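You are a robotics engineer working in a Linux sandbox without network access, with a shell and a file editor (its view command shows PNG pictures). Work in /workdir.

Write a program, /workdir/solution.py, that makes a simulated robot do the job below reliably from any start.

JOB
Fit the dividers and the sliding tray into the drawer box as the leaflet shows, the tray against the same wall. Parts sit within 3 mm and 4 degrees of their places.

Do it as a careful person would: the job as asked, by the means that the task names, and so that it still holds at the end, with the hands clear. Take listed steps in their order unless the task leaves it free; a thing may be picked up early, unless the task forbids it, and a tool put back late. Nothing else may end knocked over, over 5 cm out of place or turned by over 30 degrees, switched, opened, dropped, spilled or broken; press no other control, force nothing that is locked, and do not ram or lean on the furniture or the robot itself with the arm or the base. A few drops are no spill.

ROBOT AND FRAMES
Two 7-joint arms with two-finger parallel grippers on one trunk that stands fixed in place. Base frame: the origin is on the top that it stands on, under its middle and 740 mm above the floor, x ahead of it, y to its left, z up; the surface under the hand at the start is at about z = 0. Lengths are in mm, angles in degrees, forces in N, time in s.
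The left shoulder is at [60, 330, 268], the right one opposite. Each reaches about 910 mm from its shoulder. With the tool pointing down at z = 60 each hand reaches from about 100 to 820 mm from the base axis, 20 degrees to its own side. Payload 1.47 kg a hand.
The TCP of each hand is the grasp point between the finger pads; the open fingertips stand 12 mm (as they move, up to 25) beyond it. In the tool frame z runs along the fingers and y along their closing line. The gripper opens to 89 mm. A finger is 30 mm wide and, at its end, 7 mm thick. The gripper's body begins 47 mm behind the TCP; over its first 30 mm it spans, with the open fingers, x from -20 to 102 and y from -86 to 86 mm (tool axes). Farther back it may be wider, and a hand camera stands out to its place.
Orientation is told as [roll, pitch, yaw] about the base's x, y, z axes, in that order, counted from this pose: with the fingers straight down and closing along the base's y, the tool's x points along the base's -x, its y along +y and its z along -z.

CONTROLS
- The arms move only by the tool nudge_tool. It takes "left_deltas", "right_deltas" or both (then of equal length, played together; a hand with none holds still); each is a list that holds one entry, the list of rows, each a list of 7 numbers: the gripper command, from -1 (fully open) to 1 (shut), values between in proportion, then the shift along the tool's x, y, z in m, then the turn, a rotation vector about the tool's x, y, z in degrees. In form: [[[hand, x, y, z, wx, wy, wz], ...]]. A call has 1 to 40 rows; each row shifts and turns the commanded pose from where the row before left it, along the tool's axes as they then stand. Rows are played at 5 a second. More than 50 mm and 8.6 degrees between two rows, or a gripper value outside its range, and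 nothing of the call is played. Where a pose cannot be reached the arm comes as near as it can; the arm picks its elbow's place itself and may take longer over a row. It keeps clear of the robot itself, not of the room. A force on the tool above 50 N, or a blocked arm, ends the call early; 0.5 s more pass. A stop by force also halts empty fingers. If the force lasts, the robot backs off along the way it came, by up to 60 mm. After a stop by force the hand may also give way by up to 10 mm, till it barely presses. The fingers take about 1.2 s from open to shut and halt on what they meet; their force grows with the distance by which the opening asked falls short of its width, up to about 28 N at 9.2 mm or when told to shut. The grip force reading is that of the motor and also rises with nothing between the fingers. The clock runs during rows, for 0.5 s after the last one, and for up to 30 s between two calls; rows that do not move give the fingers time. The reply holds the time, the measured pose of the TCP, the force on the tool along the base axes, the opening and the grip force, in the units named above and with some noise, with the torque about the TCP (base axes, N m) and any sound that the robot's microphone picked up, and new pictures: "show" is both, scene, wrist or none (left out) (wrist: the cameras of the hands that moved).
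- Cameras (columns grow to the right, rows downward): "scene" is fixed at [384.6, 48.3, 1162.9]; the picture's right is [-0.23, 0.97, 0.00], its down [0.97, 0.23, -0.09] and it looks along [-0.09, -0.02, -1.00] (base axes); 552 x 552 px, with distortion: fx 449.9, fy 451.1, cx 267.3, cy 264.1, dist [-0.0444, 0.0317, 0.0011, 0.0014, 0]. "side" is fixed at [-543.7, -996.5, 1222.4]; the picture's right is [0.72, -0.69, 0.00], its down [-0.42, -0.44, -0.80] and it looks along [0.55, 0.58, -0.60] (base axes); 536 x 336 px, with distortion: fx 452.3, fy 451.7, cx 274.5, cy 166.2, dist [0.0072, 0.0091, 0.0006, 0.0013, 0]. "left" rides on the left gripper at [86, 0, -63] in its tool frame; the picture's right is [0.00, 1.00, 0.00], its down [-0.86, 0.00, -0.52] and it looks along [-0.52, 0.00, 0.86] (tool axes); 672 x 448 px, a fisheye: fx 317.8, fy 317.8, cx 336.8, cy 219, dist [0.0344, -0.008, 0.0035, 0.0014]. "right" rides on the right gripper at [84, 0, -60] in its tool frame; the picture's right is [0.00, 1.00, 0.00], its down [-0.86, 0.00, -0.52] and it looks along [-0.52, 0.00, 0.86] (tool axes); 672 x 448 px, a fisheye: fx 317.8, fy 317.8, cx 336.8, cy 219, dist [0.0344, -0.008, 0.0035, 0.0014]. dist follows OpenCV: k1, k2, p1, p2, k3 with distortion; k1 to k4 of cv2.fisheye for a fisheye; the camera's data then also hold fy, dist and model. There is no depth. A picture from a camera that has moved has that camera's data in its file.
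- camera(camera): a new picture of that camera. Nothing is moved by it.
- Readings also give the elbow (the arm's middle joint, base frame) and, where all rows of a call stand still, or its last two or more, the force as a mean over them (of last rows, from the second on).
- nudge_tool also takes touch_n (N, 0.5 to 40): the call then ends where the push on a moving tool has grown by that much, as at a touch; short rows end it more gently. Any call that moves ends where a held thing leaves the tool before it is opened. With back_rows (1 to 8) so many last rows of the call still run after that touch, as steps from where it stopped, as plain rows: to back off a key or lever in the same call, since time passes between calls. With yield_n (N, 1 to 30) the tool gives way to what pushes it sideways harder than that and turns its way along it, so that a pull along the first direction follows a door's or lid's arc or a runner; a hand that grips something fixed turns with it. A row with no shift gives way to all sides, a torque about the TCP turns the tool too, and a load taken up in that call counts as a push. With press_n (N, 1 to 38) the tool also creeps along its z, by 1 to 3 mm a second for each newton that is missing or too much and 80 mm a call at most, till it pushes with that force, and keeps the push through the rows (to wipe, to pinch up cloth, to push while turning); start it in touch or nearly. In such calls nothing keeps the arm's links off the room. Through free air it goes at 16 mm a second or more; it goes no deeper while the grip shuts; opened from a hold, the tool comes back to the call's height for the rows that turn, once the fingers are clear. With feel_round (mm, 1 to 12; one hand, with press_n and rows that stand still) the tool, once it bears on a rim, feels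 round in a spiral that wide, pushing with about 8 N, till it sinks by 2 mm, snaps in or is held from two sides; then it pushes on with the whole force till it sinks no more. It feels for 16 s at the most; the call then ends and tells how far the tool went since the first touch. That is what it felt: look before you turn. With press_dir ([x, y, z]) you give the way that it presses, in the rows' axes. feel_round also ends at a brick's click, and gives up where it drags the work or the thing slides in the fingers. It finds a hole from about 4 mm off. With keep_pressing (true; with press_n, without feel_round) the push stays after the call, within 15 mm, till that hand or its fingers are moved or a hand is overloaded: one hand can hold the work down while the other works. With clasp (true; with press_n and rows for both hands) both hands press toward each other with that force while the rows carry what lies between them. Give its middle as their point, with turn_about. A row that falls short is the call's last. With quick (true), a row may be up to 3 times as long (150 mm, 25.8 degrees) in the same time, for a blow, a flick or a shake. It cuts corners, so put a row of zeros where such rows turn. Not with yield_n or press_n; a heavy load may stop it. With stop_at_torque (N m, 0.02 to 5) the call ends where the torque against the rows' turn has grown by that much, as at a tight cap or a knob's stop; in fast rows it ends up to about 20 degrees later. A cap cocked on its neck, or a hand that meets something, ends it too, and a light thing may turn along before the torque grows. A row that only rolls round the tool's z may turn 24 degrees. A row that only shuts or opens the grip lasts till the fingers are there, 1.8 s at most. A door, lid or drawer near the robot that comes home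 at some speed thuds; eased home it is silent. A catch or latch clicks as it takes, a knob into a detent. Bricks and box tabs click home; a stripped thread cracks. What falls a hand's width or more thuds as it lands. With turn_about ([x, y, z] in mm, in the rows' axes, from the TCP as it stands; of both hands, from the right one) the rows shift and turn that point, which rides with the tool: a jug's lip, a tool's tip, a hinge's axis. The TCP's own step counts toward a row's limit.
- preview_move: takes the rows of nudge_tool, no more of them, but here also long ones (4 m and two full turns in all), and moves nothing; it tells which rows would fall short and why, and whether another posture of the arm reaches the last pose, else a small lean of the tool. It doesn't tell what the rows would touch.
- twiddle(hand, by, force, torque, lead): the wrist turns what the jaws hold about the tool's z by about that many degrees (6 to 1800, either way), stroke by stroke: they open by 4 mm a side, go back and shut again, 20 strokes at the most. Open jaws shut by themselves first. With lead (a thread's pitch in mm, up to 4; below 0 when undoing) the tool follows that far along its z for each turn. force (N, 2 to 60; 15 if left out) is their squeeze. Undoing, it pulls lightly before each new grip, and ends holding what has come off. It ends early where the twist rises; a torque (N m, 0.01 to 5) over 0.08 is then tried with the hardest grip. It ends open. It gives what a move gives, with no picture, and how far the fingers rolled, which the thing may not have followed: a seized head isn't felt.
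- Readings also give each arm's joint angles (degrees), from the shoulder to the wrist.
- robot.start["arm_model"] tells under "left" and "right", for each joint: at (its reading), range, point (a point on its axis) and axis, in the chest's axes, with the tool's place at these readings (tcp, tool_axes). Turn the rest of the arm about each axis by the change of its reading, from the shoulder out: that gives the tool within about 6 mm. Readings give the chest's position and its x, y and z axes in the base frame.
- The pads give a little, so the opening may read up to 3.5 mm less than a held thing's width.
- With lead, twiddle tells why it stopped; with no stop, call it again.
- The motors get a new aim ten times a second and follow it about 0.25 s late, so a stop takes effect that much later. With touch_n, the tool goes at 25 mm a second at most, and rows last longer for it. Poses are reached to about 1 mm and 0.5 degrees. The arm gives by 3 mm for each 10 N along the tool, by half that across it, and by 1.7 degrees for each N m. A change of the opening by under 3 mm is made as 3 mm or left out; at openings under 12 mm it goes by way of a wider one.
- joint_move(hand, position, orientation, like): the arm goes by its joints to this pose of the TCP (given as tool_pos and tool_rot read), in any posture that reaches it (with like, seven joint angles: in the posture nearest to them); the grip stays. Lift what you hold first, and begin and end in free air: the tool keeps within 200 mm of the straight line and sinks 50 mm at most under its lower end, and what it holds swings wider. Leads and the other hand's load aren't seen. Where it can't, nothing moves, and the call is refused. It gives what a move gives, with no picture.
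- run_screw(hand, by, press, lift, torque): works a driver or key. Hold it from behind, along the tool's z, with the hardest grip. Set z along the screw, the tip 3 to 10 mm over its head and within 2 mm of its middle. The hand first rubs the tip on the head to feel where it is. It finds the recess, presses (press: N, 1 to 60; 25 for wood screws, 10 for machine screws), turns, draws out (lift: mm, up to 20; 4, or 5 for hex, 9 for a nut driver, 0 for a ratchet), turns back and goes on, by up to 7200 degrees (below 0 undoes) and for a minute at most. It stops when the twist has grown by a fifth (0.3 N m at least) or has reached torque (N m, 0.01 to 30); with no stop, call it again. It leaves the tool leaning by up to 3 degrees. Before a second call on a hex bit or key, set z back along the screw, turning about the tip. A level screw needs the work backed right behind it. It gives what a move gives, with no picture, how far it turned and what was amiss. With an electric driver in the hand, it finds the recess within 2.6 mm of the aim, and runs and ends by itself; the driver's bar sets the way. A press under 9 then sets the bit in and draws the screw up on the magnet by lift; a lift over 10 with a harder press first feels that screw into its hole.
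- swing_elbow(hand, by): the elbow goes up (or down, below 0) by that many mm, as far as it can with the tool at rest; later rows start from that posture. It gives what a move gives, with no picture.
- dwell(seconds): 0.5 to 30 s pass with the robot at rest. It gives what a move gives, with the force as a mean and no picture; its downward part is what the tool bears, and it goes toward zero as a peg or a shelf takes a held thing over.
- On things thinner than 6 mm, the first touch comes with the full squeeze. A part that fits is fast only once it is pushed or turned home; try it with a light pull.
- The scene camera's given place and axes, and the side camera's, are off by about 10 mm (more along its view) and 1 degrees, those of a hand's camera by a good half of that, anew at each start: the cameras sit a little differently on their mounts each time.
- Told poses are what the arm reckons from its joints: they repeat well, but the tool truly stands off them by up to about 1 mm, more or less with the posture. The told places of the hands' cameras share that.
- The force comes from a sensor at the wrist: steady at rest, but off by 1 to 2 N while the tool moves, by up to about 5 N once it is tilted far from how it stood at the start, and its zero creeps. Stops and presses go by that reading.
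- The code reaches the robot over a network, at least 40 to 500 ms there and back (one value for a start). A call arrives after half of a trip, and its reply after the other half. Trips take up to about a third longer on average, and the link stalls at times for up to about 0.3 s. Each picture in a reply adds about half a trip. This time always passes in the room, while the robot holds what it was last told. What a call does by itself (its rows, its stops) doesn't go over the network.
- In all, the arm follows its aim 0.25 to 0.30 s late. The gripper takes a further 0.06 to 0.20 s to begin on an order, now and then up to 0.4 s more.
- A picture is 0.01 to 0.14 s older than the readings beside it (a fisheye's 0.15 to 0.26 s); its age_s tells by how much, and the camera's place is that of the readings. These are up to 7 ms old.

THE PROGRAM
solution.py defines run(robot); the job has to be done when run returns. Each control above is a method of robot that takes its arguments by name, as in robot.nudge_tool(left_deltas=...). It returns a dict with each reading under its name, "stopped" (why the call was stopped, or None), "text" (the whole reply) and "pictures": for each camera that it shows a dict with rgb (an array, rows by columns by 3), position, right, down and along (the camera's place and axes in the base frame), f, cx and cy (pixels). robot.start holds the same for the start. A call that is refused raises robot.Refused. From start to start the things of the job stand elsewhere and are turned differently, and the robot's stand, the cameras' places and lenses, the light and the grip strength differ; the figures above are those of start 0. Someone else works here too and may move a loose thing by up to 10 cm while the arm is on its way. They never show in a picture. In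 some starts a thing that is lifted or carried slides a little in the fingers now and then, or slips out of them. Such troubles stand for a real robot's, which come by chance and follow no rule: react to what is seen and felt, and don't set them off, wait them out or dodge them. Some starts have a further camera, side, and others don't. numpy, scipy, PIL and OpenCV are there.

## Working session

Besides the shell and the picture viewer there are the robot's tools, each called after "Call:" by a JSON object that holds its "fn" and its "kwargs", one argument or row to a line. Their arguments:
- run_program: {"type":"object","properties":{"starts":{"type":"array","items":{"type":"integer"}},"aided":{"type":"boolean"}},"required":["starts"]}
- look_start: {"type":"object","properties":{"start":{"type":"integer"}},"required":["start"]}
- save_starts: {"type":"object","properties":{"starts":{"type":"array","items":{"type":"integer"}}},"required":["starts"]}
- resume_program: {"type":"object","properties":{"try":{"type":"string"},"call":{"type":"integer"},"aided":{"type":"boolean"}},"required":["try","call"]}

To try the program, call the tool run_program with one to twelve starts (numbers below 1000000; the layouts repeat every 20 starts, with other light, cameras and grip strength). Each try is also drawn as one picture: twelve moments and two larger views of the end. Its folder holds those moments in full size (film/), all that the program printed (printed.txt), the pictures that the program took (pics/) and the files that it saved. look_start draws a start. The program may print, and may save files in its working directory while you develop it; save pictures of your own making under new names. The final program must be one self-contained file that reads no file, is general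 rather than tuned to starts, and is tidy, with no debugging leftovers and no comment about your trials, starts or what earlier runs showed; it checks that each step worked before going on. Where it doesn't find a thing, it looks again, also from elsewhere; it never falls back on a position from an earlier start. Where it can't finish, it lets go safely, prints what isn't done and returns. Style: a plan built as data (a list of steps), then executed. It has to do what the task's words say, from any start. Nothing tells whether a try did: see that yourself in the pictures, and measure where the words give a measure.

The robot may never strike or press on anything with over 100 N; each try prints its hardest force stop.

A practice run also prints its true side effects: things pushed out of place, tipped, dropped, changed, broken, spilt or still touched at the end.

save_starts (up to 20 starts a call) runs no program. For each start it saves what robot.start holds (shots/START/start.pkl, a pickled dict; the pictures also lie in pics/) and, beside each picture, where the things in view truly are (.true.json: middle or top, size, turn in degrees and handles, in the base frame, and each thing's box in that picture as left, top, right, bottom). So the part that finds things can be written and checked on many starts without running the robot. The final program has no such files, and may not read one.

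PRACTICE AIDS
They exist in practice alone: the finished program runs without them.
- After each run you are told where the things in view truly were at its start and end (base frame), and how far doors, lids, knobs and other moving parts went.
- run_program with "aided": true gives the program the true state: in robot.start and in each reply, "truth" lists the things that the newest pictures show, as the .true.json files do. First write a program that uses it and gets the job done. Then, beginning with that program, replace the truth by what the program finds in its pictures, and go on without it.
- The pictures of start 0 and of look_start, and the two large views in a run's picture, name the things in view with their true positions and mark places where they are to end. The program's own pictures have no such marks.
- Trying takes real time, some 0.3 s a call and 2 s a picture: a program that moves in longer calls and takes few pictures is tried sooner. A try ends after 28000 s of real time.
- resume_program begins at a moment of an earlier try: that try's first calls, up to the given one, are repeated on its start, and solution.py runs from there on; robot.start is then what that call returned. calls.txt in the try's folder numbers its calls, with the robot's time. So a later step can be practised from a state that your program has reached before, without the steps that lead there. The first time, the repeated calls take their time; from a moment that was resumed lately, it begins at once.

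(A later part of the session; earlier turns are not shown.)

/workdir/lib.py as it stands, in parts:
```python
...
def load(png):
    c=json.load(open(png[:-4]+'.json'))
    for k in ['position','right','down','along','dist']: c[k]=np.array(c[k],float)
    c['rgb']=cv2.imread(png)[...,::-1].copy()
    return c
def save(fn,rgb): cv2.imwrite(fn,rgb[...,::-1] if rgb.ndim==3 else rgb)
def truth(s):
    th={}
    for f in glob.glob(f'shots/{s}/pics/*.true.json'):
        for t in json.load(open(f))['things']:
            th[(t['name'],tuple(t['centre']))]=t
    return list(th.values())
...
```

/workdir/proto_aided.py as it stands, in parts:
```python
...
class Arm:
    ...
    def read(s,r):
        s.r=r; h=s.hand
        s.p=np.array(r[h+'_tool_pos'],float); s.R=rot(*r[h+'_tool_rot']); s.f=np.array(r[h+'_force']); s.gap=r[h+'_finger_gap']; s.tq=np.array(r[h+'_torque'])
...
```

View /workdir/tmp/a.png

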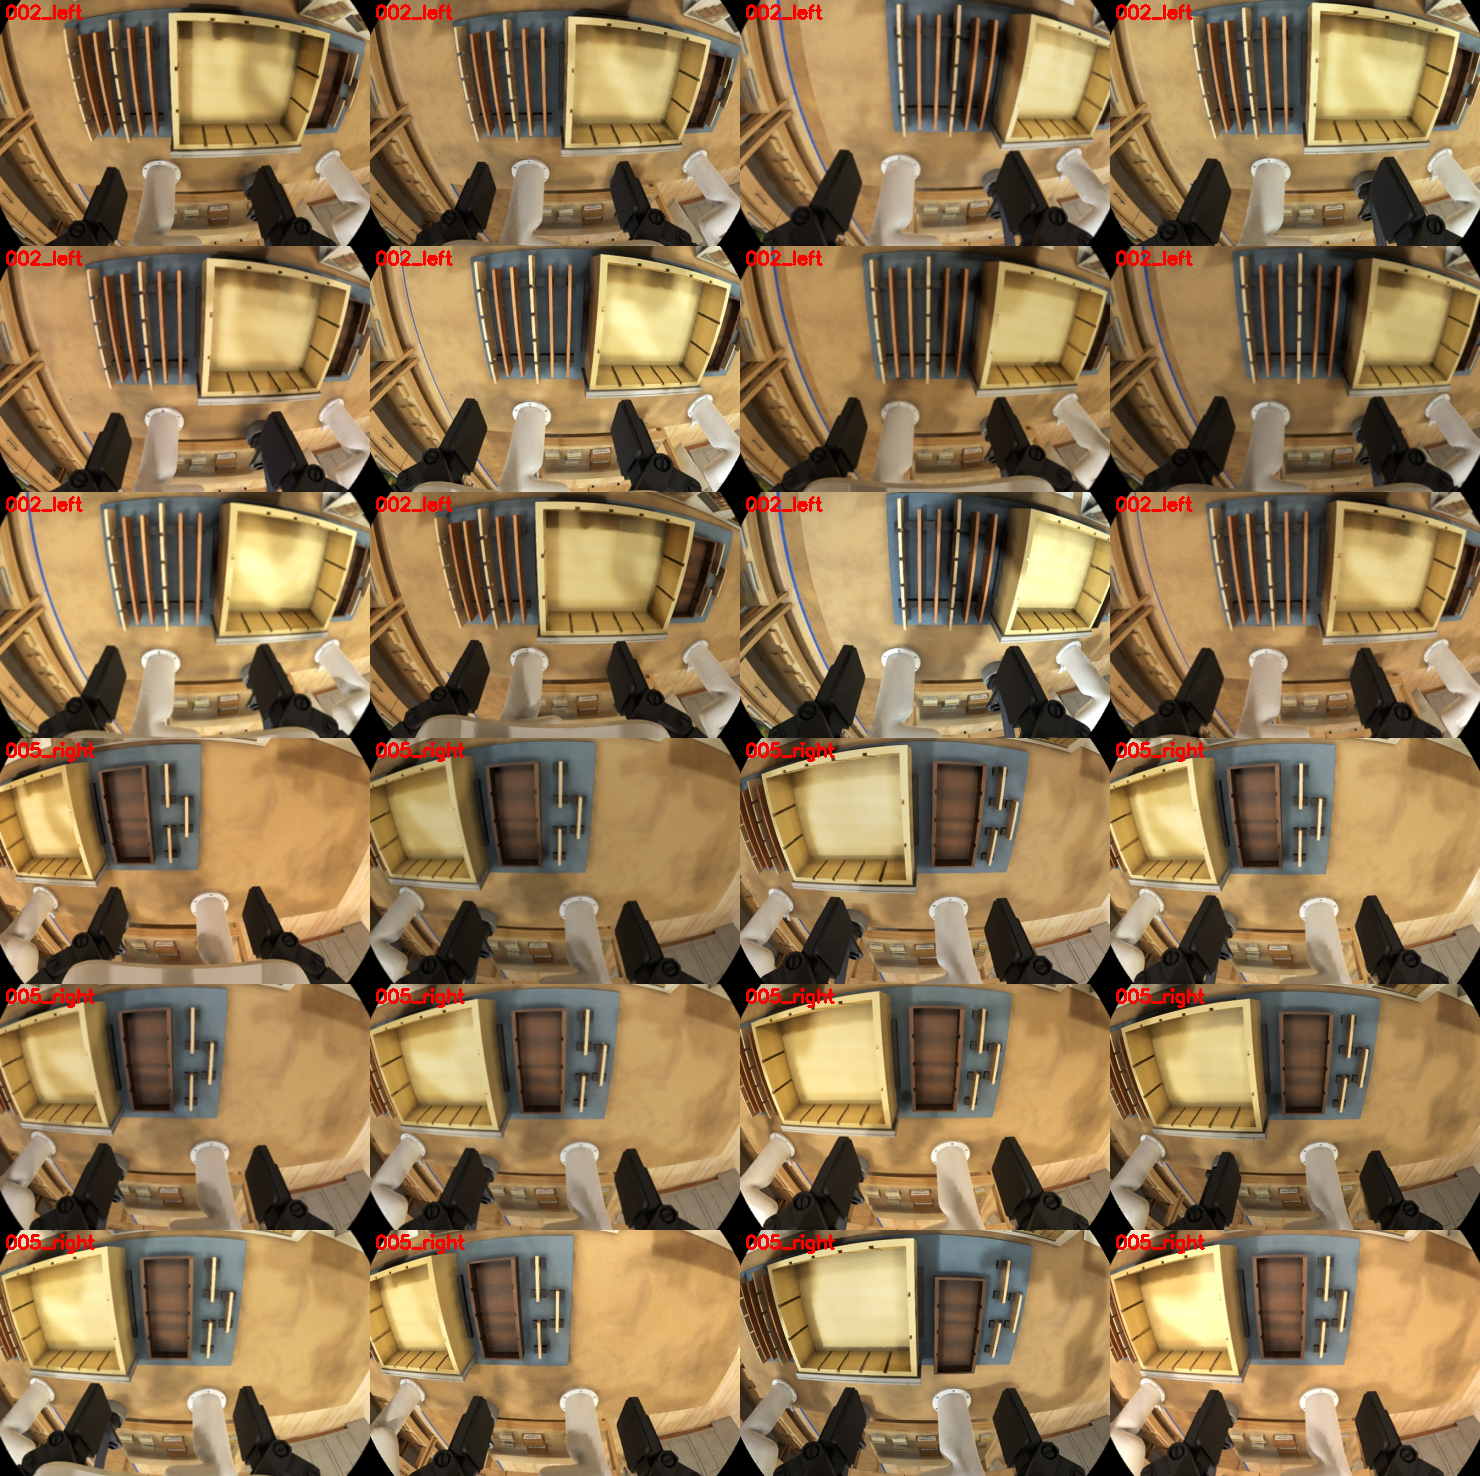

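View /workdir/tmp/b.png

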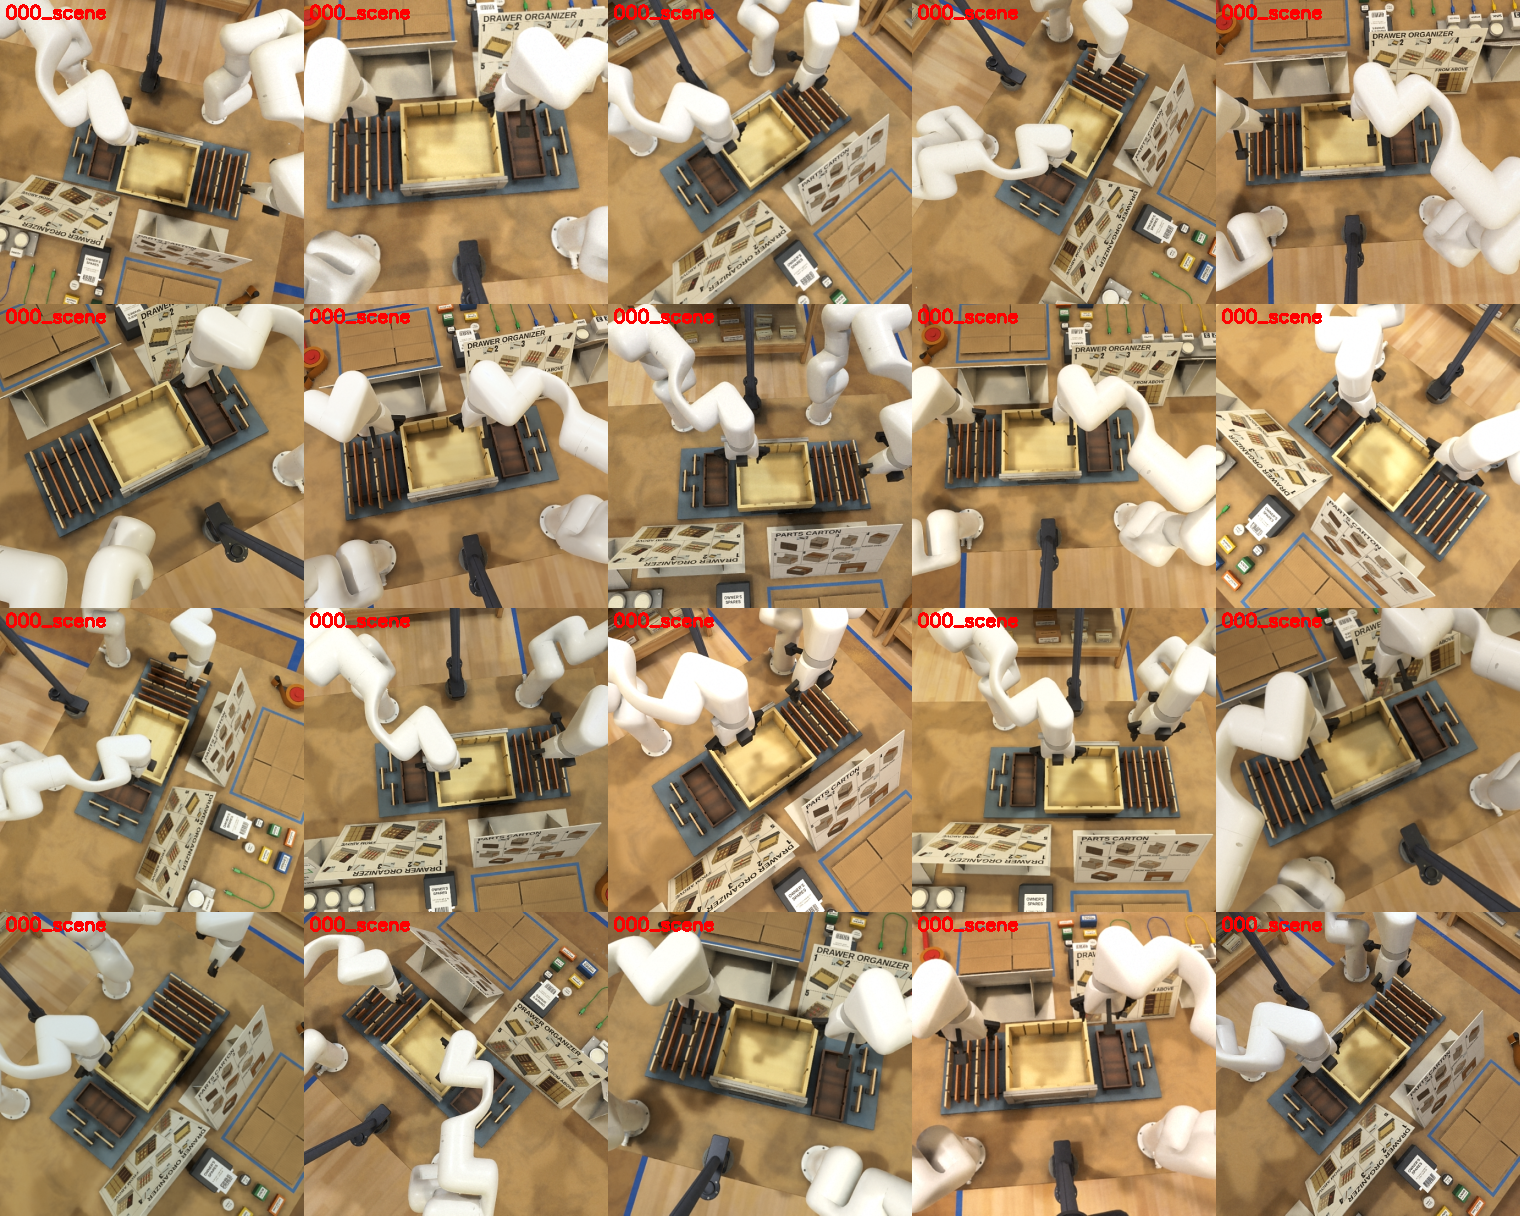

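```bash
cd /workdir; cat runs/006_start0/pics/014_left.json; echo; cat runs/006_start*/printed.txt | grep -o "stopped in.*" | sed -E 's/row [0-9]+/row N/; s/(left|right) hand/H/; s/[0-9.]+ N/X N/g' | sort | uniq -c | sort -rn | cut -c1-420; echo; for s in 2 3 5 10 12 17; do grep -B1 -E "BOTTOM (2[89]|3[01]|8[0-9])" runs/006_start$s/printed.txt | cut -c1-150; done; python3 - <<'E'
import pickle
s=pickle.load(open('/workdir/shots/0/start.pkl','rb'))
print(s.keys()); print({k:(v if k!='rgb' else v.shape) for k,v in s['pictures']['left'].items()}); print(s['text'])
E
```

```text
{"position": [521.4, 392.9, 180.2], "right": [-0.0014, -1.0, 0.0016], "down": [-0.8571, 0.002, 0.5153], "along": [-0.5153, -0.0006, -0.8571], "f": 317.8, "cx": 336.8, "cy": 219.0, "fy": 317.8, "dist": [0.0344, -0.008, 0.0035, 0.0014], "model": "fisheye", "age_s": 0.182}
    134 stopped in row N (H): the force on the tool changed by as much as was asked; the commanded pose now lies on the row's line, as far along as the tool got 
      5 stopped in row N (H): the held thing left the tool; the commanded pose is now the measured one 
      3 stopped in row N (H): the force on the tool passed its limit at X N (the readings are from after the stop); the commanded pose is now the measured one 
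      1 stopped in row N (H): the held thing left the tool; the commanded pose is now the measured one ['heard: thud']

down l to [340.5  73.5  64.8] err [ 0.5 -0.2 87.7] [ 0.  -0.1  0.2] f [-0.1 -0.2 -0.5] tq [0.01 0.   0.02] gap 6.1 t 41.9 stopped in row 5 (left hand)
  BOTTOM 82.7
--
down r to [440.  160.8 103.2] err [-0.3  0.8 35.7] [-0.   -0.22 -0.06] f [-0.4  0.  -0.6] tq [ 0.   -0.05  0.01] gap 6.1 t 279.4 stopped in row 5 (rig
  BOTTOM 30.700000000000003
down r to [440.5  12.6 103.7] err [ 0.4  0.6 34.6] [ 0.1 -0.2 -0.2] f [-0.7  0.8  0.1] tq [-0.08  0.   -0.01] gap 6.1 t 272.1 stopped in row 5 (right 
  BOTTOM 29.60000000000001
down r to [380.  161.6 102.8] err [ 0.7  0.2 36.7] [0.4 0.1 0. ] f [ 0.4 -0.5  0.7] tq [ 0.04  0.05 -0.01] gap 6.1 t 248.6 stopped in row 4 (right han
  BOTTOM 31.700000000000003
--
down r to [321.3 162.7 104.4] err [-0.2  0.4 34.5] [0.28 0.02 0.14] f [0.4 0.5 0.8] tq [0.03 0.   0.  ] gap 6.1 t 303.4 stopped in row 5 (right hand):
  BOTTOM 29.5
down r to [440.4  63.3 103.9] err [ 0.2  0.5 33.8] [0.2  0.02 0.26] f [ 0.4  0.5 -0.6] tq [-0.08  0.07  0.  ] gap 6.0 t 292.8 stopped in row 5 (right 
  BOTTOM 28.799999999999983
--
down r to [323.4  61.4 105.3] err [ 0.4 -0.7 35. ] [-0.12 -0.1   0.14] f [ 0.5  0.7 -0.5] tq [-0.12  0.07  0.  ] gap 6.0 t 322.9 stopped in row 5 (rig
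  BOTTOM 30.000000000000014
down r to [440.5  62.2 103.8] err [-0.4 -0.1 34.1] [-0.4 -0.1  0.1] f [-0.2  0.1  0.3] tq [-0.04  0.03 -0.01] gap 6.1 t 274.2 stopped in row 5 (right 
  BOTTOM 29.10000000000001
down r to [381.   11.5 102.6] err [ 0.5  0.6 33.5] [ 0.4 -0.   0. ] f [-0.6 -0.4 -0.2] tq [-0.03 -0.03  0.02] gap 6.1 t 273.0 stopped in row 5 (right 
  BOTTOM 28.5
--
down r to [439.7  11.2 106. ] err [-0.2 -0.3 34.7] [-0.36 -0.   -0.04] f [-0.6  0.1  0.5] tq [-0.05  0.01 -0.01] gap 6.1 t 301.7 stopped in row 5 (rig
  BOTTOM 29.69999999999999
dict_keys(['stopped', 'text', 'clock', 'left_tool_pos', 'left_tool_rot', 'left_force', 'left_torque', 'left_finger_gap', 'left_grasp_force', 'left_joint angles', 'left_elbow', 'right_tool_pos', 'right_tool_rot', 'right_force', 'right_torque', 'right_finger_gap', 'right_grasp_force', 'right_joint angles', 'right_elbow', 'chest position', 'chest axes', 'pictures', 'arm_model'])
{'position': array([301.4, 446.7, 395.9]), 'right': array([-3.e-04,  1.e+00,  5.e-04]), 'down': array([ 0.856, -0.   ,  0.517]), 'along': array([ 5.17e-01,  6.00e-04, -8.56e-01]), 'f': 317.8, 'cx': 336.8, 'cy': 219.0, 'fy': 317.8, 'dist': array([ 0.0344, -0.008 ,  0.0035,  0.0014]), 'model': 'fisheye', 'age_s': 0.182, 'rgb': (448, 672, 3)}
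clock: 0.0
left_tool_pos: [386.9, 446.6, 332.1]
left_tool_rot: [0.0, 0.0, 0.0]
left_force: [0.0, 0.0, 0.0]
left_torque: [0.0, 0.0, 0.0]
left_finger_gap: 88.8
left_grasp_force: 0.1
left_joint angles: [-45.8, -27.7, 20.3, 124.2, 9.3, 82.0, 151.0]
left_elbow: [8.8, 251.0, 549.9]
right_tool_pos: [319.4, -26.8, 381.0]
right_tool_rot: [0.0, 0.0, 0.0]
right_force: [0.0, 0.0, 0.0]
right_torque: [0.0, 0.0, 0.0]
right_finger_gap: 88.8
right_grasp_force: 0.0
right_joint angles: [43.6, -14.5, 4.9, 106.9, 1.2, 87.6, -131.7]
right_elbow: [40.0, -343.1, 564.9]
chest position: [-0.0, 0.1, 268.0]
chest axes: [[1.0, 0.0, 0.0], [0.0, 1.0, 0.0], [0.0, 0.0, 1.0]]
```

```bash
cd /workdir; cat > ds.py <<'E'
# index of the aided data set: tag -> picture file
import glob,re,json,numpy as np
from lib import load
STARTS=[0,2,3,5,7,9,10,12,14,15,17,18]
def index(s):
    d=f'runs/006_start{s}'
    tags=[l.split()[0] for l in open(d+'/printed.txt') if re.match(r'(cal|look|lift|hover|after|traylook|traynear|traygrip|final) [lr] to',l)]
    fs=sorted(f for f in glob.glob(d+'/pics/*.png') if ('left' in f or 'right' in f) and not f.split('/')[-1].startswith('000'))
    return tags,fs
if __name__=='__main__':
    for s in STARTS:
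        t,f=index(s); print(s,len(t),len(f))
E
python3 ds.py; head -30 runs/006_start0/calls.txt | cut -c1-200
```

```text
0 51 53
2 51 53
3 51 53
5 50 53
7 50 53
9 51 53
10 50 53
12 51 53
14 51 53
15 52 54
17 51 53
18 49 53
1 1.6 s nudge_tool
2 5.0 s nudge_tool
3 6.7 s nudge_tool
4 10.1 s nudge_tool
5 12.1 s nudge_tool
6 14.1 s nudge_tool
7 15.5 s nudge_tool
8 18.9 s nudge_tool
9 20.3 s nudge_tool
10 23.3 s nudge_tool
11 24.7 s nudge_tool
12 26.1 s nudge_tool
13 28.3 s nudge_tool
14 30.1 s nudge_tool
15 31.5 s nudge_tool
16 33.1 s nudge_tool
17 36.1 s nudge_tool
18 37.3 s nudge_tool
19 38.5 s nudge_tool
20 44.2 s nudge_tool
21 45.6 s nudge_tool
22 47.3 s nudge_tool
23 51.1 s nudge_tool
24 53.3 s nudge_tool
25 54.7 s nudge_tool
26 56.9 s nudge_tool
27 58.9 s nudge_tool
28 60.2 s nudge_tool
29 61.8 s nudge_tool
30 64.8 s nudge_tool
```

```bash
cd /workdir; cat > t2.py <<'E'
from lib import *
import ds
ims=[]
for s in [0,2,12,17]:
    t,f=ds.index(s)
    fr=[x for x in f if 'right' in x]
    c=load(fr[6]); a=c['rgb'][40:320,220:460]
    c=load(fr[-2]); b=c['rgb'][50:330,100:340]
    ims.append(np.vstack([a,b]))
im=np.hstack(ims); im=cv2.resize(im,None,fx=1.7,fy=1.7,interpolation=cv2.INTER_CUBIC)
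save('tmp/a.png',im)
t,f=ds.index(2); fr=[x for x in f if 'right' in x]
c=load(fr[6]); print(fr[6]); 
for r in c['rgb'][150,235:400:2]: print(r,end='')
E
python3 t2.py
```

```text
runs/006_start2/pics/120_right.png
[84 69 57][85 71 59][85 70 58][85 70 58][85 70 58][84 69 57][83 68 57][82 68 56][84 69 57][84 69 56][83 69 56][82 68 55][81 67 54][81 66 54][81 66 53][80 66 54][80 65 53][78 64 51][77 64 50][76 62 51][78 64 52][77 63 51][76 63 50][75 59 48][75 60 49][73 59 47][75 60 48][73 60 48][72 58 46][72 58 46][70 57 45][71 57 46][69 56 44][67 54 43][67 54 44][65 53 42][65 53 42][66 52 43][85 65 49][107  79  58][107  78  54][106  77  55][107  78  55][107  78  56][107  78  54][108  78  55][106  76  53][108  78  55][107  77  54][107  77  54][105  77  57][74 62 53][47 50 50][44 50 53][44 50 52][45 51 54][47 53 57][49 55 58][47 54 57][48 53 56][49 57 58][50 58 59][52 58 60][52 58 61][52 60 61][49 56 58][49 55 57][50 57 59][49 56 58][49 56 58][50 58 58][49 56 58][52 58 60][52 59 60][51 57 59][52 59 60][47 54 55][44 49 51][41 46 48][31 35 37][6 8 7][16 15 12][48 46 40]
```

View /workdir/tmp/a.png

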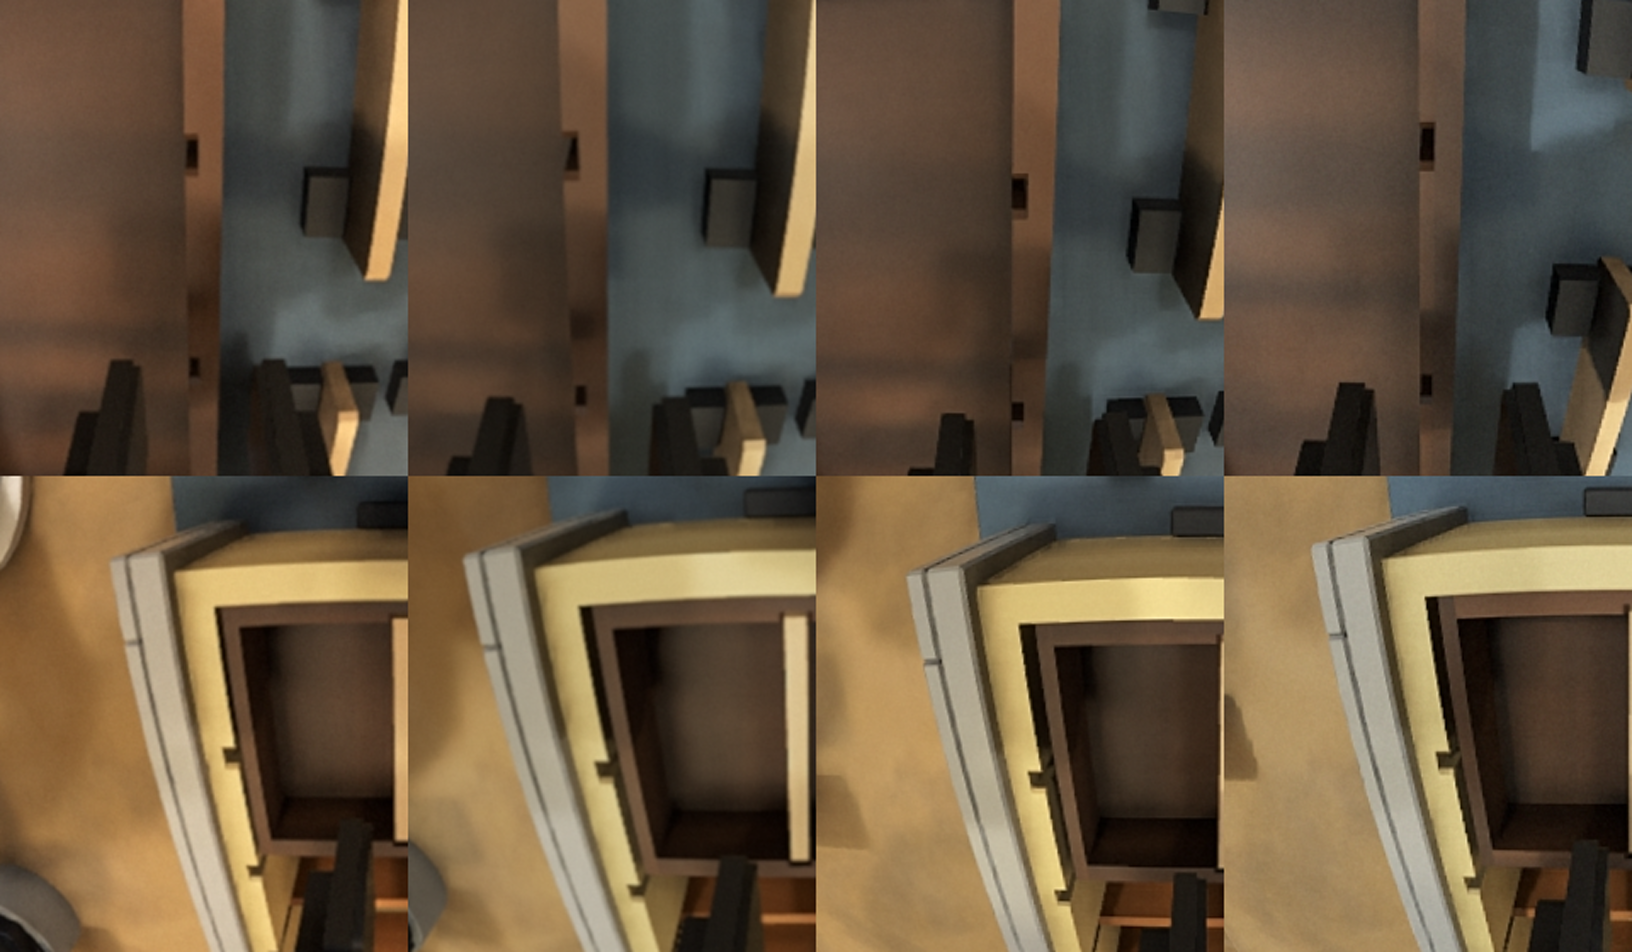

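```bash
mkdir -p /workdir/src; cd /workdir; cat > src/a_head.py <<'E'
"""Fit the dividers and the sliding tray into the drawer box, as the leaflet shows.

Lengths are in mm, angles in degrees. A pose is [x, y, z, roll, pitch, yaw] of the middle of a
thing's top in the base frame; a part's own x runs along its length.
"""
from collections import namedtuple

import cv2
import numpy as np
from scipy.ndimage import gaussian_filter, map_coordinates
from scipy.optimize import least_squares
from scipy.spatial.transform import Rotation

# ---------------------------------------------------------------- the kit and the plan

BOARD_TOP = 12.0
BOX_DEPTH, BOX_WIDTH, BOX_WALL, BOX_HEIGHT, BOX_FLOOR = 240.0, 280.0, 12.0, 96.0, 8.0
LONG_GROOVES = (-40.0, 40.0)
CROSS_GROOVES = (-84.0, -28.0, 28.0, 84.0)
TRAY_GROOVES = (-58.5, 0.0, 58.5)
TRAY_SIDE, TRAY_END, TRAY_FLOOR = 8.0, 5.0, 5.0

Part = namedtuple("Part", "name length width height")
LONG = Part("long divider", 288.0, 6.0, 45.0)
CROSS = Part("cross divider", 248.0, 6.0, 45.0)
TRAY = Part("sliding tray", 234.0, 104.0, 36.0)
SHORT = Part("tray divider", 93.0, 6.0, 30.0)

E
cat > src/b_geom.py <<'E'

# ---------------------------------------------------------------- geometry

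UP = np.array([0.0, 0.0, 1.0])


def axes(angles):
    return Rotation.from_euler("xyz", angles, degrees=True).as_matrix()


def turn(vector):
    return Rotation.from_rotvec(vector, degrees=True).as_matrix()


def turn_vector(matrix):
    return Rotation.from_matrix(matrix).as_rotvec(degrees=True)


def tool_axes(roll=0.0, pitch=0.0, yaw=0.0):
    return axes([roll, pitch, yaw]) @ np.diag([-1.0, 1.0, -1.0])


def to_base(pose, points):
    return np.asarray(points, float) @ axes(pose[3:]).T + pose[:3]


def to_local(pose, points):
    return (np.asarray(points, float) - pose[:3]) @ axes(pose[3:])


def fold(angle, period=180.0):
    return (angle + period / 2) % period - period / 2


def at_height(point, z):
    return np.array([point[0], point[1], z])


class Outline:
    """Points on a thing's top edges, each with its edge's direction, brighter side and name."""

    def __init__(self, edges, spacing=4.0):
        rows, names = [], []
        for name, a, b, bright in edges:
            a, b, bright = (np.array([*v, 0.0][:3], float) for v in (a, b, bright))
            length = np.linalg.norm(b - a)
            count = max(3, int(length / spacing))
            rows += [(a + (b - a) * (i + 0.5) / count, (b - a) / length, bright) for i in range(count)]
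            names += [name] * count
        self.points, self.along, self.bright = (np.array(column) for column in zip(*rows))
        self.names = np.array(names)


def spans(half, gaps, margin=6.0):
    """The stretches from -half to half that keep clear of the gaps."""
    cuts = [-half] + [gap + side * margin for gap in gaps for side in (-1, 1)] + [half]
    return list(zip(cuts[::2], cuts[1::2]))


def box_outline():
    x, y, edges = BOX_DEPTH / 2, BOX_WIDTH / 2, []
    for s in (1, -1):
        edges += [("end", (s * x, a), (s * x, b), (s, 0)) for a, b in spans(y - 4, CROSS_GROOVES)]
        edges += [("side", (a, s * y), (b, s * y), (0, s)) for a, b in spans(x - 4, LONG_GROOVES)]
        edges += [("side", (4 - x, s * (y + BOX_WALL)), (x + 6, s * (y + BOX_WALL)), (0, -s))]
    return Outline(edges + [("end", (x + BOX_WALL, -y), (x + BOX_WALL, y), (-1, 0))], 5.0)


def tray_outline(outside):
    x, y, edges = TRAY.length / 2, TRAY.width / 2, []
    xi, yi = x - TRAY_END, y - TRAY_SIDE
    for s in (1, -1):
        edges += [("side", (a, s * yi), (b, s * yi), (0, s)) for a, b in spans(xi - 3, TRAY_GROOVES)]
        edges += [("end", (s * xi, 3 - yi), (s * xi, yi - 3), (s, 0))]
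        if outside:
            edges += [("side", (2 - x, s * y), (x - 2, s * y), (0, -s)),
                      ("end", (s * x, 2 - y), (s * x, y - 2), (-s, 0))]
    return Outline(edges)


def divider_outline(part):
    x, y, edges = part.length / 2, part.width / 2, []
    for s in (1, -1):
        edges += [("side", (a, s * y), (b, s * y), (0, -s))
                  for a, b in spans(x - 2, CROSS_GROOVES if part is LONG else ())]
        edges += [("end", (s * x, -y / 2), (s * x, y / 2), (-s, 0))]
    return Outline(edges)


BOX_RIM = box_outline()
TRAY_INSIDE = tray_outline(outside=False)
OUTLINES = {TRAY: tray_outline(outside=True), **{p: divider_outline(p) for p in (LONG, CROSS, SHORT)}}

E
cat > src/c_vision.py <<'E'

# ---------------------------------------------------------------- vision

MOUNT_DOUBT = np.array([6.0, 6.0, 6.0, 0.7, 0.7, 0.7])
Fit = namedtuple("Fit", "pose side end")


class View:
    """A hand camera's picture; mount is the shared correction of that camera's told place."""

    def __init__(self, picture, mount, tool_pos, tool_rot, gap):
        self.picture, self.mount = picture, mount
        u, _, vt = np.linalg.svd(np.stack([picture[k] for k in ("right", "down", "along")], 1))
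        self.told_axes, self.told_place = u @ vt, np.array(picture["position"], float)
        self.rgb = gaussian_filter(picture["rgb"].astype(np.float32), (0.6, 0.6, 0))
        self.tone = np.maximum(self.rgb @ np.float32([0.9, 0.2, -0.3]), 0)
        self.clear = self._clear_of_hand(tool_pos, tool_rot, gap)

    def _clear_of_hand(self, tool_pos, tool_rot, gap):
        rows, columns = self.tone.shape
        clear = np.zeros((rows, columns), np.uint8)
        cv2.circle(clear, (round(self.picture["cx"]), round(self.picture["cy"])), 335, 1, -1)
        tip = 26 - 11 * (gap / 89) ** 2
        profile = [(-1, tip), (10, tip), (17, 8), (26, -18), (62 - gap / 4, -44), (-1, -44)]
        for s in (1, -1):
            finger = np.array([(x, s * (gap / 2 + y), z) for y, z in profile for x in (-18, 18)])
            hull = cv2.convexHull(self.project(finger @ tool_rot.T + tool_pos).astype(np.int32))
            cv2.fillConvexPoly(clear, hull, 0)
        clear[rows - 45:] = 0
        clear = cv2.erode(clear, np.ones((9, 9), np.uint8))
        clear[:3] = clear[:, :3] = clear[:, -3:] = 0
        return clear

    def place(self):
        return self.told_place + self.told_axes @ self.mount[:3]

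    def project(self, points):
        local = (points - self.place()) @ (self.told_axes @ turn(self.mount[3:]))
        radius = np.maximum(np.hypot(local[..., 0], local[..., 1]), 1e-9)
        angle = np.arctan2(radius, local[..., 2])
        scale = angle * np.polyval([*self.picture["dist"][::-1], 1.0], angle ** 2) / radius
        focal, middle = ([self.picture[k] for k in pair] for pair in (("f", "fy"), ("cx", "cy")))
        return local[..., :2] * scale[..., None] * focal + middle

    def shows(self, pixels):
        top = np.array(self.clear.shape[::-1]) - 1
        index = np.clip(np.round(pixels), 0, top).astype(int)
        return self.clear[index[..., 1], index[..., 0]] > 0

    def colours(self, points):
        pixels = self.project(points)
        index = np.round(pixels[self.shows(pixels)]).astype(int)
        return self.rgb[index[:, 1], index[:, 0]]

    def find_edges(self, outline, pose, reach):
        """Per outline point: the best dark-to-bright step within reach (px), its normal, and
        whether the point is in view and a step was found."""
        pixels = self.project(to_base(pose, outline.points))
        along = self.project(to_base(pose, outline.points + outline.along)) - pixels
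        along /= np.linalg.norm(along, axis=1, keepdims=True)
        normal = along[:, ::-1] * [-1, 1]
        bright = self.project(to_base(pose, outline.points + outline.bright)) - pixels
        normal *= np.sign((normal * bright).sum(1, keepdims=True))
        steps = np.arange(-reach - 1, reach + 1.01, 0.25)
        probe = pixels[:, None] + steps[:, None] * normal[:, None]
        profile = sum(map_coordinates(self.tone, (probe + k * along[:, None]).T[::-1], order=1, mode="nearest").T
                      for k in (-1, 0, 1)) / 3
        slope = profile[:, 4:] - profile[:, :-4]
        peak = slope.argmax(1)
        inner = np.clip(peak, 2, slope.shape[1] - 3)
        before, top, after = (slope[np.arange(len(peak)), inner + k] for k in (-2, 0, 2))
        offset = steps[inner + 2] + np.clip(0.25 * (before - after) / np.minimum(before - 2 * top + after, -1e-6), -0.5, 0.5)
        seen = self.shows(pixels)
        found = seen & (peak == inner) & (top > 2.0 + 0.012 * profile.mean(1))
        return pixels + offset[:, None] * normal, normal, seen, found


def misses(view, outline, pose, edges):
    target, normal, _, found = edges
    return ((view.project(to_base(pose, outline.points[found])) - target[found]) * normal[found]).sum(1)


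def agreement(views, outline, pose, within=1.0):
    """The share of the side points and of the end points in view that lie on a real edge."""
    seen, hit = [], []
    for view in views:
        edges = view.find_edges(outline, pose, 3)
        near = edges[3].copy()
        near[edges[3]] = np.abs(misses(view, outline, pose, edges)) < within
        seen.append(edges[2])
        hit.append(near)
    seen, hit = np.sum(seen, 0), np.sum(hit, 0)
    return [hit[outline.names == name].sum() / max(seen[outline.names == name].sum(), 2) for name in ("side", "end")]


def fit(views, outline, pose, doubt=(9, 9, 0, 0, 0, 5), reaches=(8, 5, 3, 2), calibrate=False):
    """Lay an outline on the edges in the views. The pose may change about as much as its doubt
    allows; with calibrate, the camera's mount is corrected along with it."""
    prior, pose, doubt = np.array(pose, float), np.array(pose, float), np.array(doubt, float)
    free, mount = doubt > 0, views[0].mount

    def residuals(values, edges):
        pose[free] = values[:free.sum()]
        rest = [(pose - prior)[free] / doubt[free]]
        if calibrate:
            mount[:] = values[free.sum():]
            rest.append(mount / MOUNT_DOUBT)
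        return np.concatenate([misses(v, outline, pose, e) for v, e in zip(views, edges)] + [0.3 * r for r in rest])

    for reach in reaches:
        edges = [view.find_edges(outline, pose, reach) for view in views]
        start = np.concatenate([pose[free], mount if calibrate else []])
        best = least_squares(residuals, start, loss="cauchy", f_scale=max(0.3, reach / 8), args=(edges,), max_nfev=30)
        residuals(best.x, edges)
    return Fit(pose, *agreement(views, outline, pose))


def search(views, outline, centre, reach, yaws, count=1, cell=1.5, blur=1.0):
    """The best level poses of an outline at the height of centre, within reach (x, y) of it."""
    margin = int(np.linalg.norm(outline.points, axis=1).max() / cell) + 2
    xs, ys = (centre[k] + cell * np.arange(-int(reach[k] / cell) - margin, int(reach[k] / cell) + margin + 1) for k in (0, 1))
    grid = np.stack(np.broadcast_arrays(xs[:, None], ys[None], centre[2]), -1)
    field, cover = 0.0, 0.0
    for view in views:
        pixels = view.project(grid).astype(np.float32)
        flat = np.log(cv2.remap(view.tone, pixels[..., 0], pixels[..., 1], cv2.INTER_LINEAR) + 25)
        slope = np.stack(np.gradient(gaussian_filter(flat, blur / cell), cell), -1)
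        shown = view.shows(pixels)[..., None]
        field = field + shown * slope / (np.linalg.norm(slope, axis=-1, keepdims=True) + 0.06 / blur)
        cover = cover + shown
    field = (field / np.maximum(cover, 1)).astype(np.float32)
    weights = sum(share * (outline.names == name) / (outline.names == name).sum() for name, share in (("side", 0.7), ("end", 0.3)))
    best, best_yaw = -1.0, 0.0
    for yaw in yaws:
        rot = axes([0, 0, yaw])
        cells = np.round(outline.points @ rot.T / cell).astype(int) + margin
        template = np.zeros((2 * margin + 1, 2 * margin + 1, 2), np.float32)
        np.add.at(template, (cells[:, 0], cells[:, 1]), (outline.bright @ rot.T)[:, :2] * weights[:, None])
        score = cv2.matchTemplate(field, template, cv2.TM_CCORR)
        best, best_yaw = np.maximum(best, score), np.where(score > best, yaw, best_yaw)
    poses = []
    for _ in range(count):
        i, j = np.unravel_index(best.argmax(), best.shape)
        poses.append(np.array([xs[i + margin], ys[j + margin], centre[2], 0.0, 0.0, best_yaw[i, j]]))
        local = np.abs(to_local(poses[-1], grid[margin:-margin, margin:-margin]))
        best[(local[..., 0] < margin * cell / 2) & (local[..., 1] < 5)] = -1
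    return poses

E
cat > vt.py <<'E'
import numpy as np,json,cv2,glob,time
exec(''.join(open(f'/workdir/src/{n}.py').read() for n in ['a_head','b_geom','c_vision']))
import lib, ds
TOLD={'left':np.array([86,0,-63.]),'right':np.array([84,0,-60.])}
def view(f,mount,gap=20):
    c=lib.load(f); C=np.stack([c['right'],c['down'],c['along']],1)
    T=np.array([[0,1,0],[-.856,0,-.517],[-.517,0,.856]]).T
    R=C@T.T; p=c['position']-R@TOLD['left' if 'left' in f else 'right']
    v=View(c,mount,p,R,gap); v.tool=(p,R); return v
def draw(v,items,sc=2,mask=True):
    im=v.picture['rgb'].copy()
    if mask: im[v.clear==0]=im[v.clear==0]*.6+[0,80,0]
    im=cv2.resize(im,None,fx=sc,fy=sc,interpolation=cv2.INTER_CUBIC)
    for o,p in items:
        for u in (v.project(to_base(p,o.points))+.5)*sc-.5:
            if abs(u).max()<5000: cv2.circle(im,tuple(np.round(u*16).astype(int).tolist()),16,(255,0,255),-1,cv2.LINE_AA,4)
    return im
def boxy(s): return [t for t in lib.truth(s%20) if t['name']=='drawer box'][0]['centre'][1]
np.set_printoptions(precision=2,suppress=True,linewidth=200)
E
cat > t3.py <<'E'
from vt import *
import pickle
out={}
for s in ds.STARTS:
    t,f=ds.index(s); by=boxy(s)
    for hand in ('left','right'):
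        if hand=='right' and s in (7,18): continue
        F=[x for x in f if hand in x]; m=np.zeros(6); t0=time.time()
        v0=view(F[0],m,89)
        V=[view(x,m,89) for x in F[1:5]]
        p=search([v0],BOX_RIM,[380,0,108],[150,300],np.arange(-30,31,2),cell=2.5,blur=2.5)[0]
        p=search([V[0]],BOX_RIM,p,[40,40],np.arange(-6,7,1)+p[5],cell=2,blur=2)[0]
        t1=time.time()
        r=fit(V,BOX_RIM,p,(15,15,1,0,0,5),(24,16,10,6,3,2),True)
        print(s,hand[0],p[[0,1,5]]-[380.5,by,0],'|',r.pose[[0,1,2,5]]-[380.5,by,108,0],'%.2f %.2f'%r[1:],m,'%.1f %.1f'%(t1-t0,time.time()-t1))
        out[s,hand]=(m,r.pose)
pickle.dump(out,open('tmp/cal.pkl','wb'))
E
python3 t3.py
```

```text
0 l [-3.5  0.5  0. ] | [-2.85  3.12  0.   19.71] 0.91 0.85 [-50.72   6.12   1.94   0.15  10.11 -16.53] 0.4 0.4
0 r [ -2.5 -80.    1. ] | [ 13.12 -86.96  -0.04   6.  ] 0.20 0.50 [  6.72  -0.29 -18.69  -0.11  -0.02  -6.59] 0.3 0.4
2 l [-8.5 88.5 -1. ] | [-13.16  97.67  -0.02   7.28] 0.18 0.56 [-20.55  -5.53  -4.78   0.28   0.19  -7.98] 0.3 0.4
2 r [1.5 4.5 0. ] | [-0.26 -0.42  0.06  0.04] 1.00 0.87 [ 4.89 -1.24  2.26 -0.33 -0.07  0.2 ] 0.3 0.2
3 l [11.  88.5  0. ] | [ 8.47 92.19  0.01 -0.19] 0.14 0.70 [-15.12  -0.91   1.01  -0.6    0.69   0.48] 0.3 0.3
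3 r [2. 4. 0.] | [ -5.06  -3.5    0.06 -26.82] 1.00 1.00 [ 65.42  20.02  14.22   0.06 -13.72  22.74] 0.3 0.4
5 l [ 9. -6.  0.] | [  3.57  -4.97   0.16 -23.33] 0.94 0.98 [ 50.54   9.48  12.04   0.13 -11.89  20.23] 0.3 0.4
5 r [1.  3.5 0. ] | [ 0.49 -0.04 -0.09 -0.18] 0.99 0.98 [ 2.75  3.49 -0.93  0.82  0.12  0.26] 0.3 0.3
7 l [-4.  -7.5  0. ] | [-0.41  1.3   0.04  1.09] 0.88 0.85 [-8.32 -1.89  0.38  0.72  0.04 -1.05] 0.3 0.4
9 l [4.5 5.5 0. ] | [-0.19  1.81 -0.09  7.07] 0.93 0.99 [-9.37  4.03 -2.86 -0.46  2.67 -6.22] 0.3 0.3
9 r [-0.5  3.   0. ] | [-0.01 -0.65  0.07 -0.81] 0.87 0.78 [ 5.83 -2.07  0.48 -0.28 -0.47  0.64] 0.3 0.3
10 l [-2.  83.5 -1. ] | [-9.92 88.3   0.03  8.27] 0.17 0.57 [-11.68  -4.23  -1.36  -0.48  -0.14  -9.65] 0.3 0.4
10 r [ 6.5 -1.5  0. ] | [ 0.34 -0.07  0.04 -0.46] 0.88 0.85 [ 0.27  5.65  2.    0.13 -0.12  0.16] 0.3 0.3
12 l [5.  1.5 0. ] | [-1.51  2.67 -0.05  9.58] 0.88 0.90 [-25.36   8.58  -0.28  -0.34   4.96  -8.32] 0.3 0.5
12 r [-5.5  0.5  0. ] | [-0.37  0.22 -0.07 -2.86] 0.99 0.96 [ 1.53 -6.6  -7.78 -0.45 -0.57  2.41] 0.3 0.3
14 l [23.5 88.  -1. ] | [26.56 86.58  0.06 -4.32] 0.12 0.35 [ 34.77 -16.78  22.53  -2.21  -7.76  -0.16] 0.3 0.4
14 r [  1.5 -68.5   0. ] | [ -1.4  -73.22  -0.13   0.42] 0.24 0.72 [ 7.84  5.01 -5.14  0.23 -0.1  -1.1 ] 0.3 0.3
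15 l [ 0.5 83.5  0. ] | [-29.23  80.61   0.06  20.41] 0.20 0.46 [-41.15   2.67   5.18  -1.13   6.32 -20.25] 0.4 0.4
15 r [ -4.5 -73.    0. ] | [ -2.48 -70.32   0.    -0.58] 0.28 0.51 [-4.41 -3.24 -1.87 -0.57  0.49  0.23] 0.3 0.4
17 l [ 8.5 90.  -2. ] | [12.1  86.91  0.04 -0.75] 0.17 0.62 [-0.48 -4.89 -1.62 -0.34 -2.37 -1.55] 0.3 0.3
17 r [ 2. -5.  0.] | [ -2.49  -2.58   0.44 -15.41] 1.00 1.00 [34.68  7.92  2.46  0.03 -8.56 12.94] 0.3 0.4
18 l [ 4.5 11.5  0. ] | [ 8.65 10.   -0.02  0.45] 0.45 0.91 [-2.16 -4.57 -5.49 -0.15  0.3  -0.13] 0.3 0.4
```

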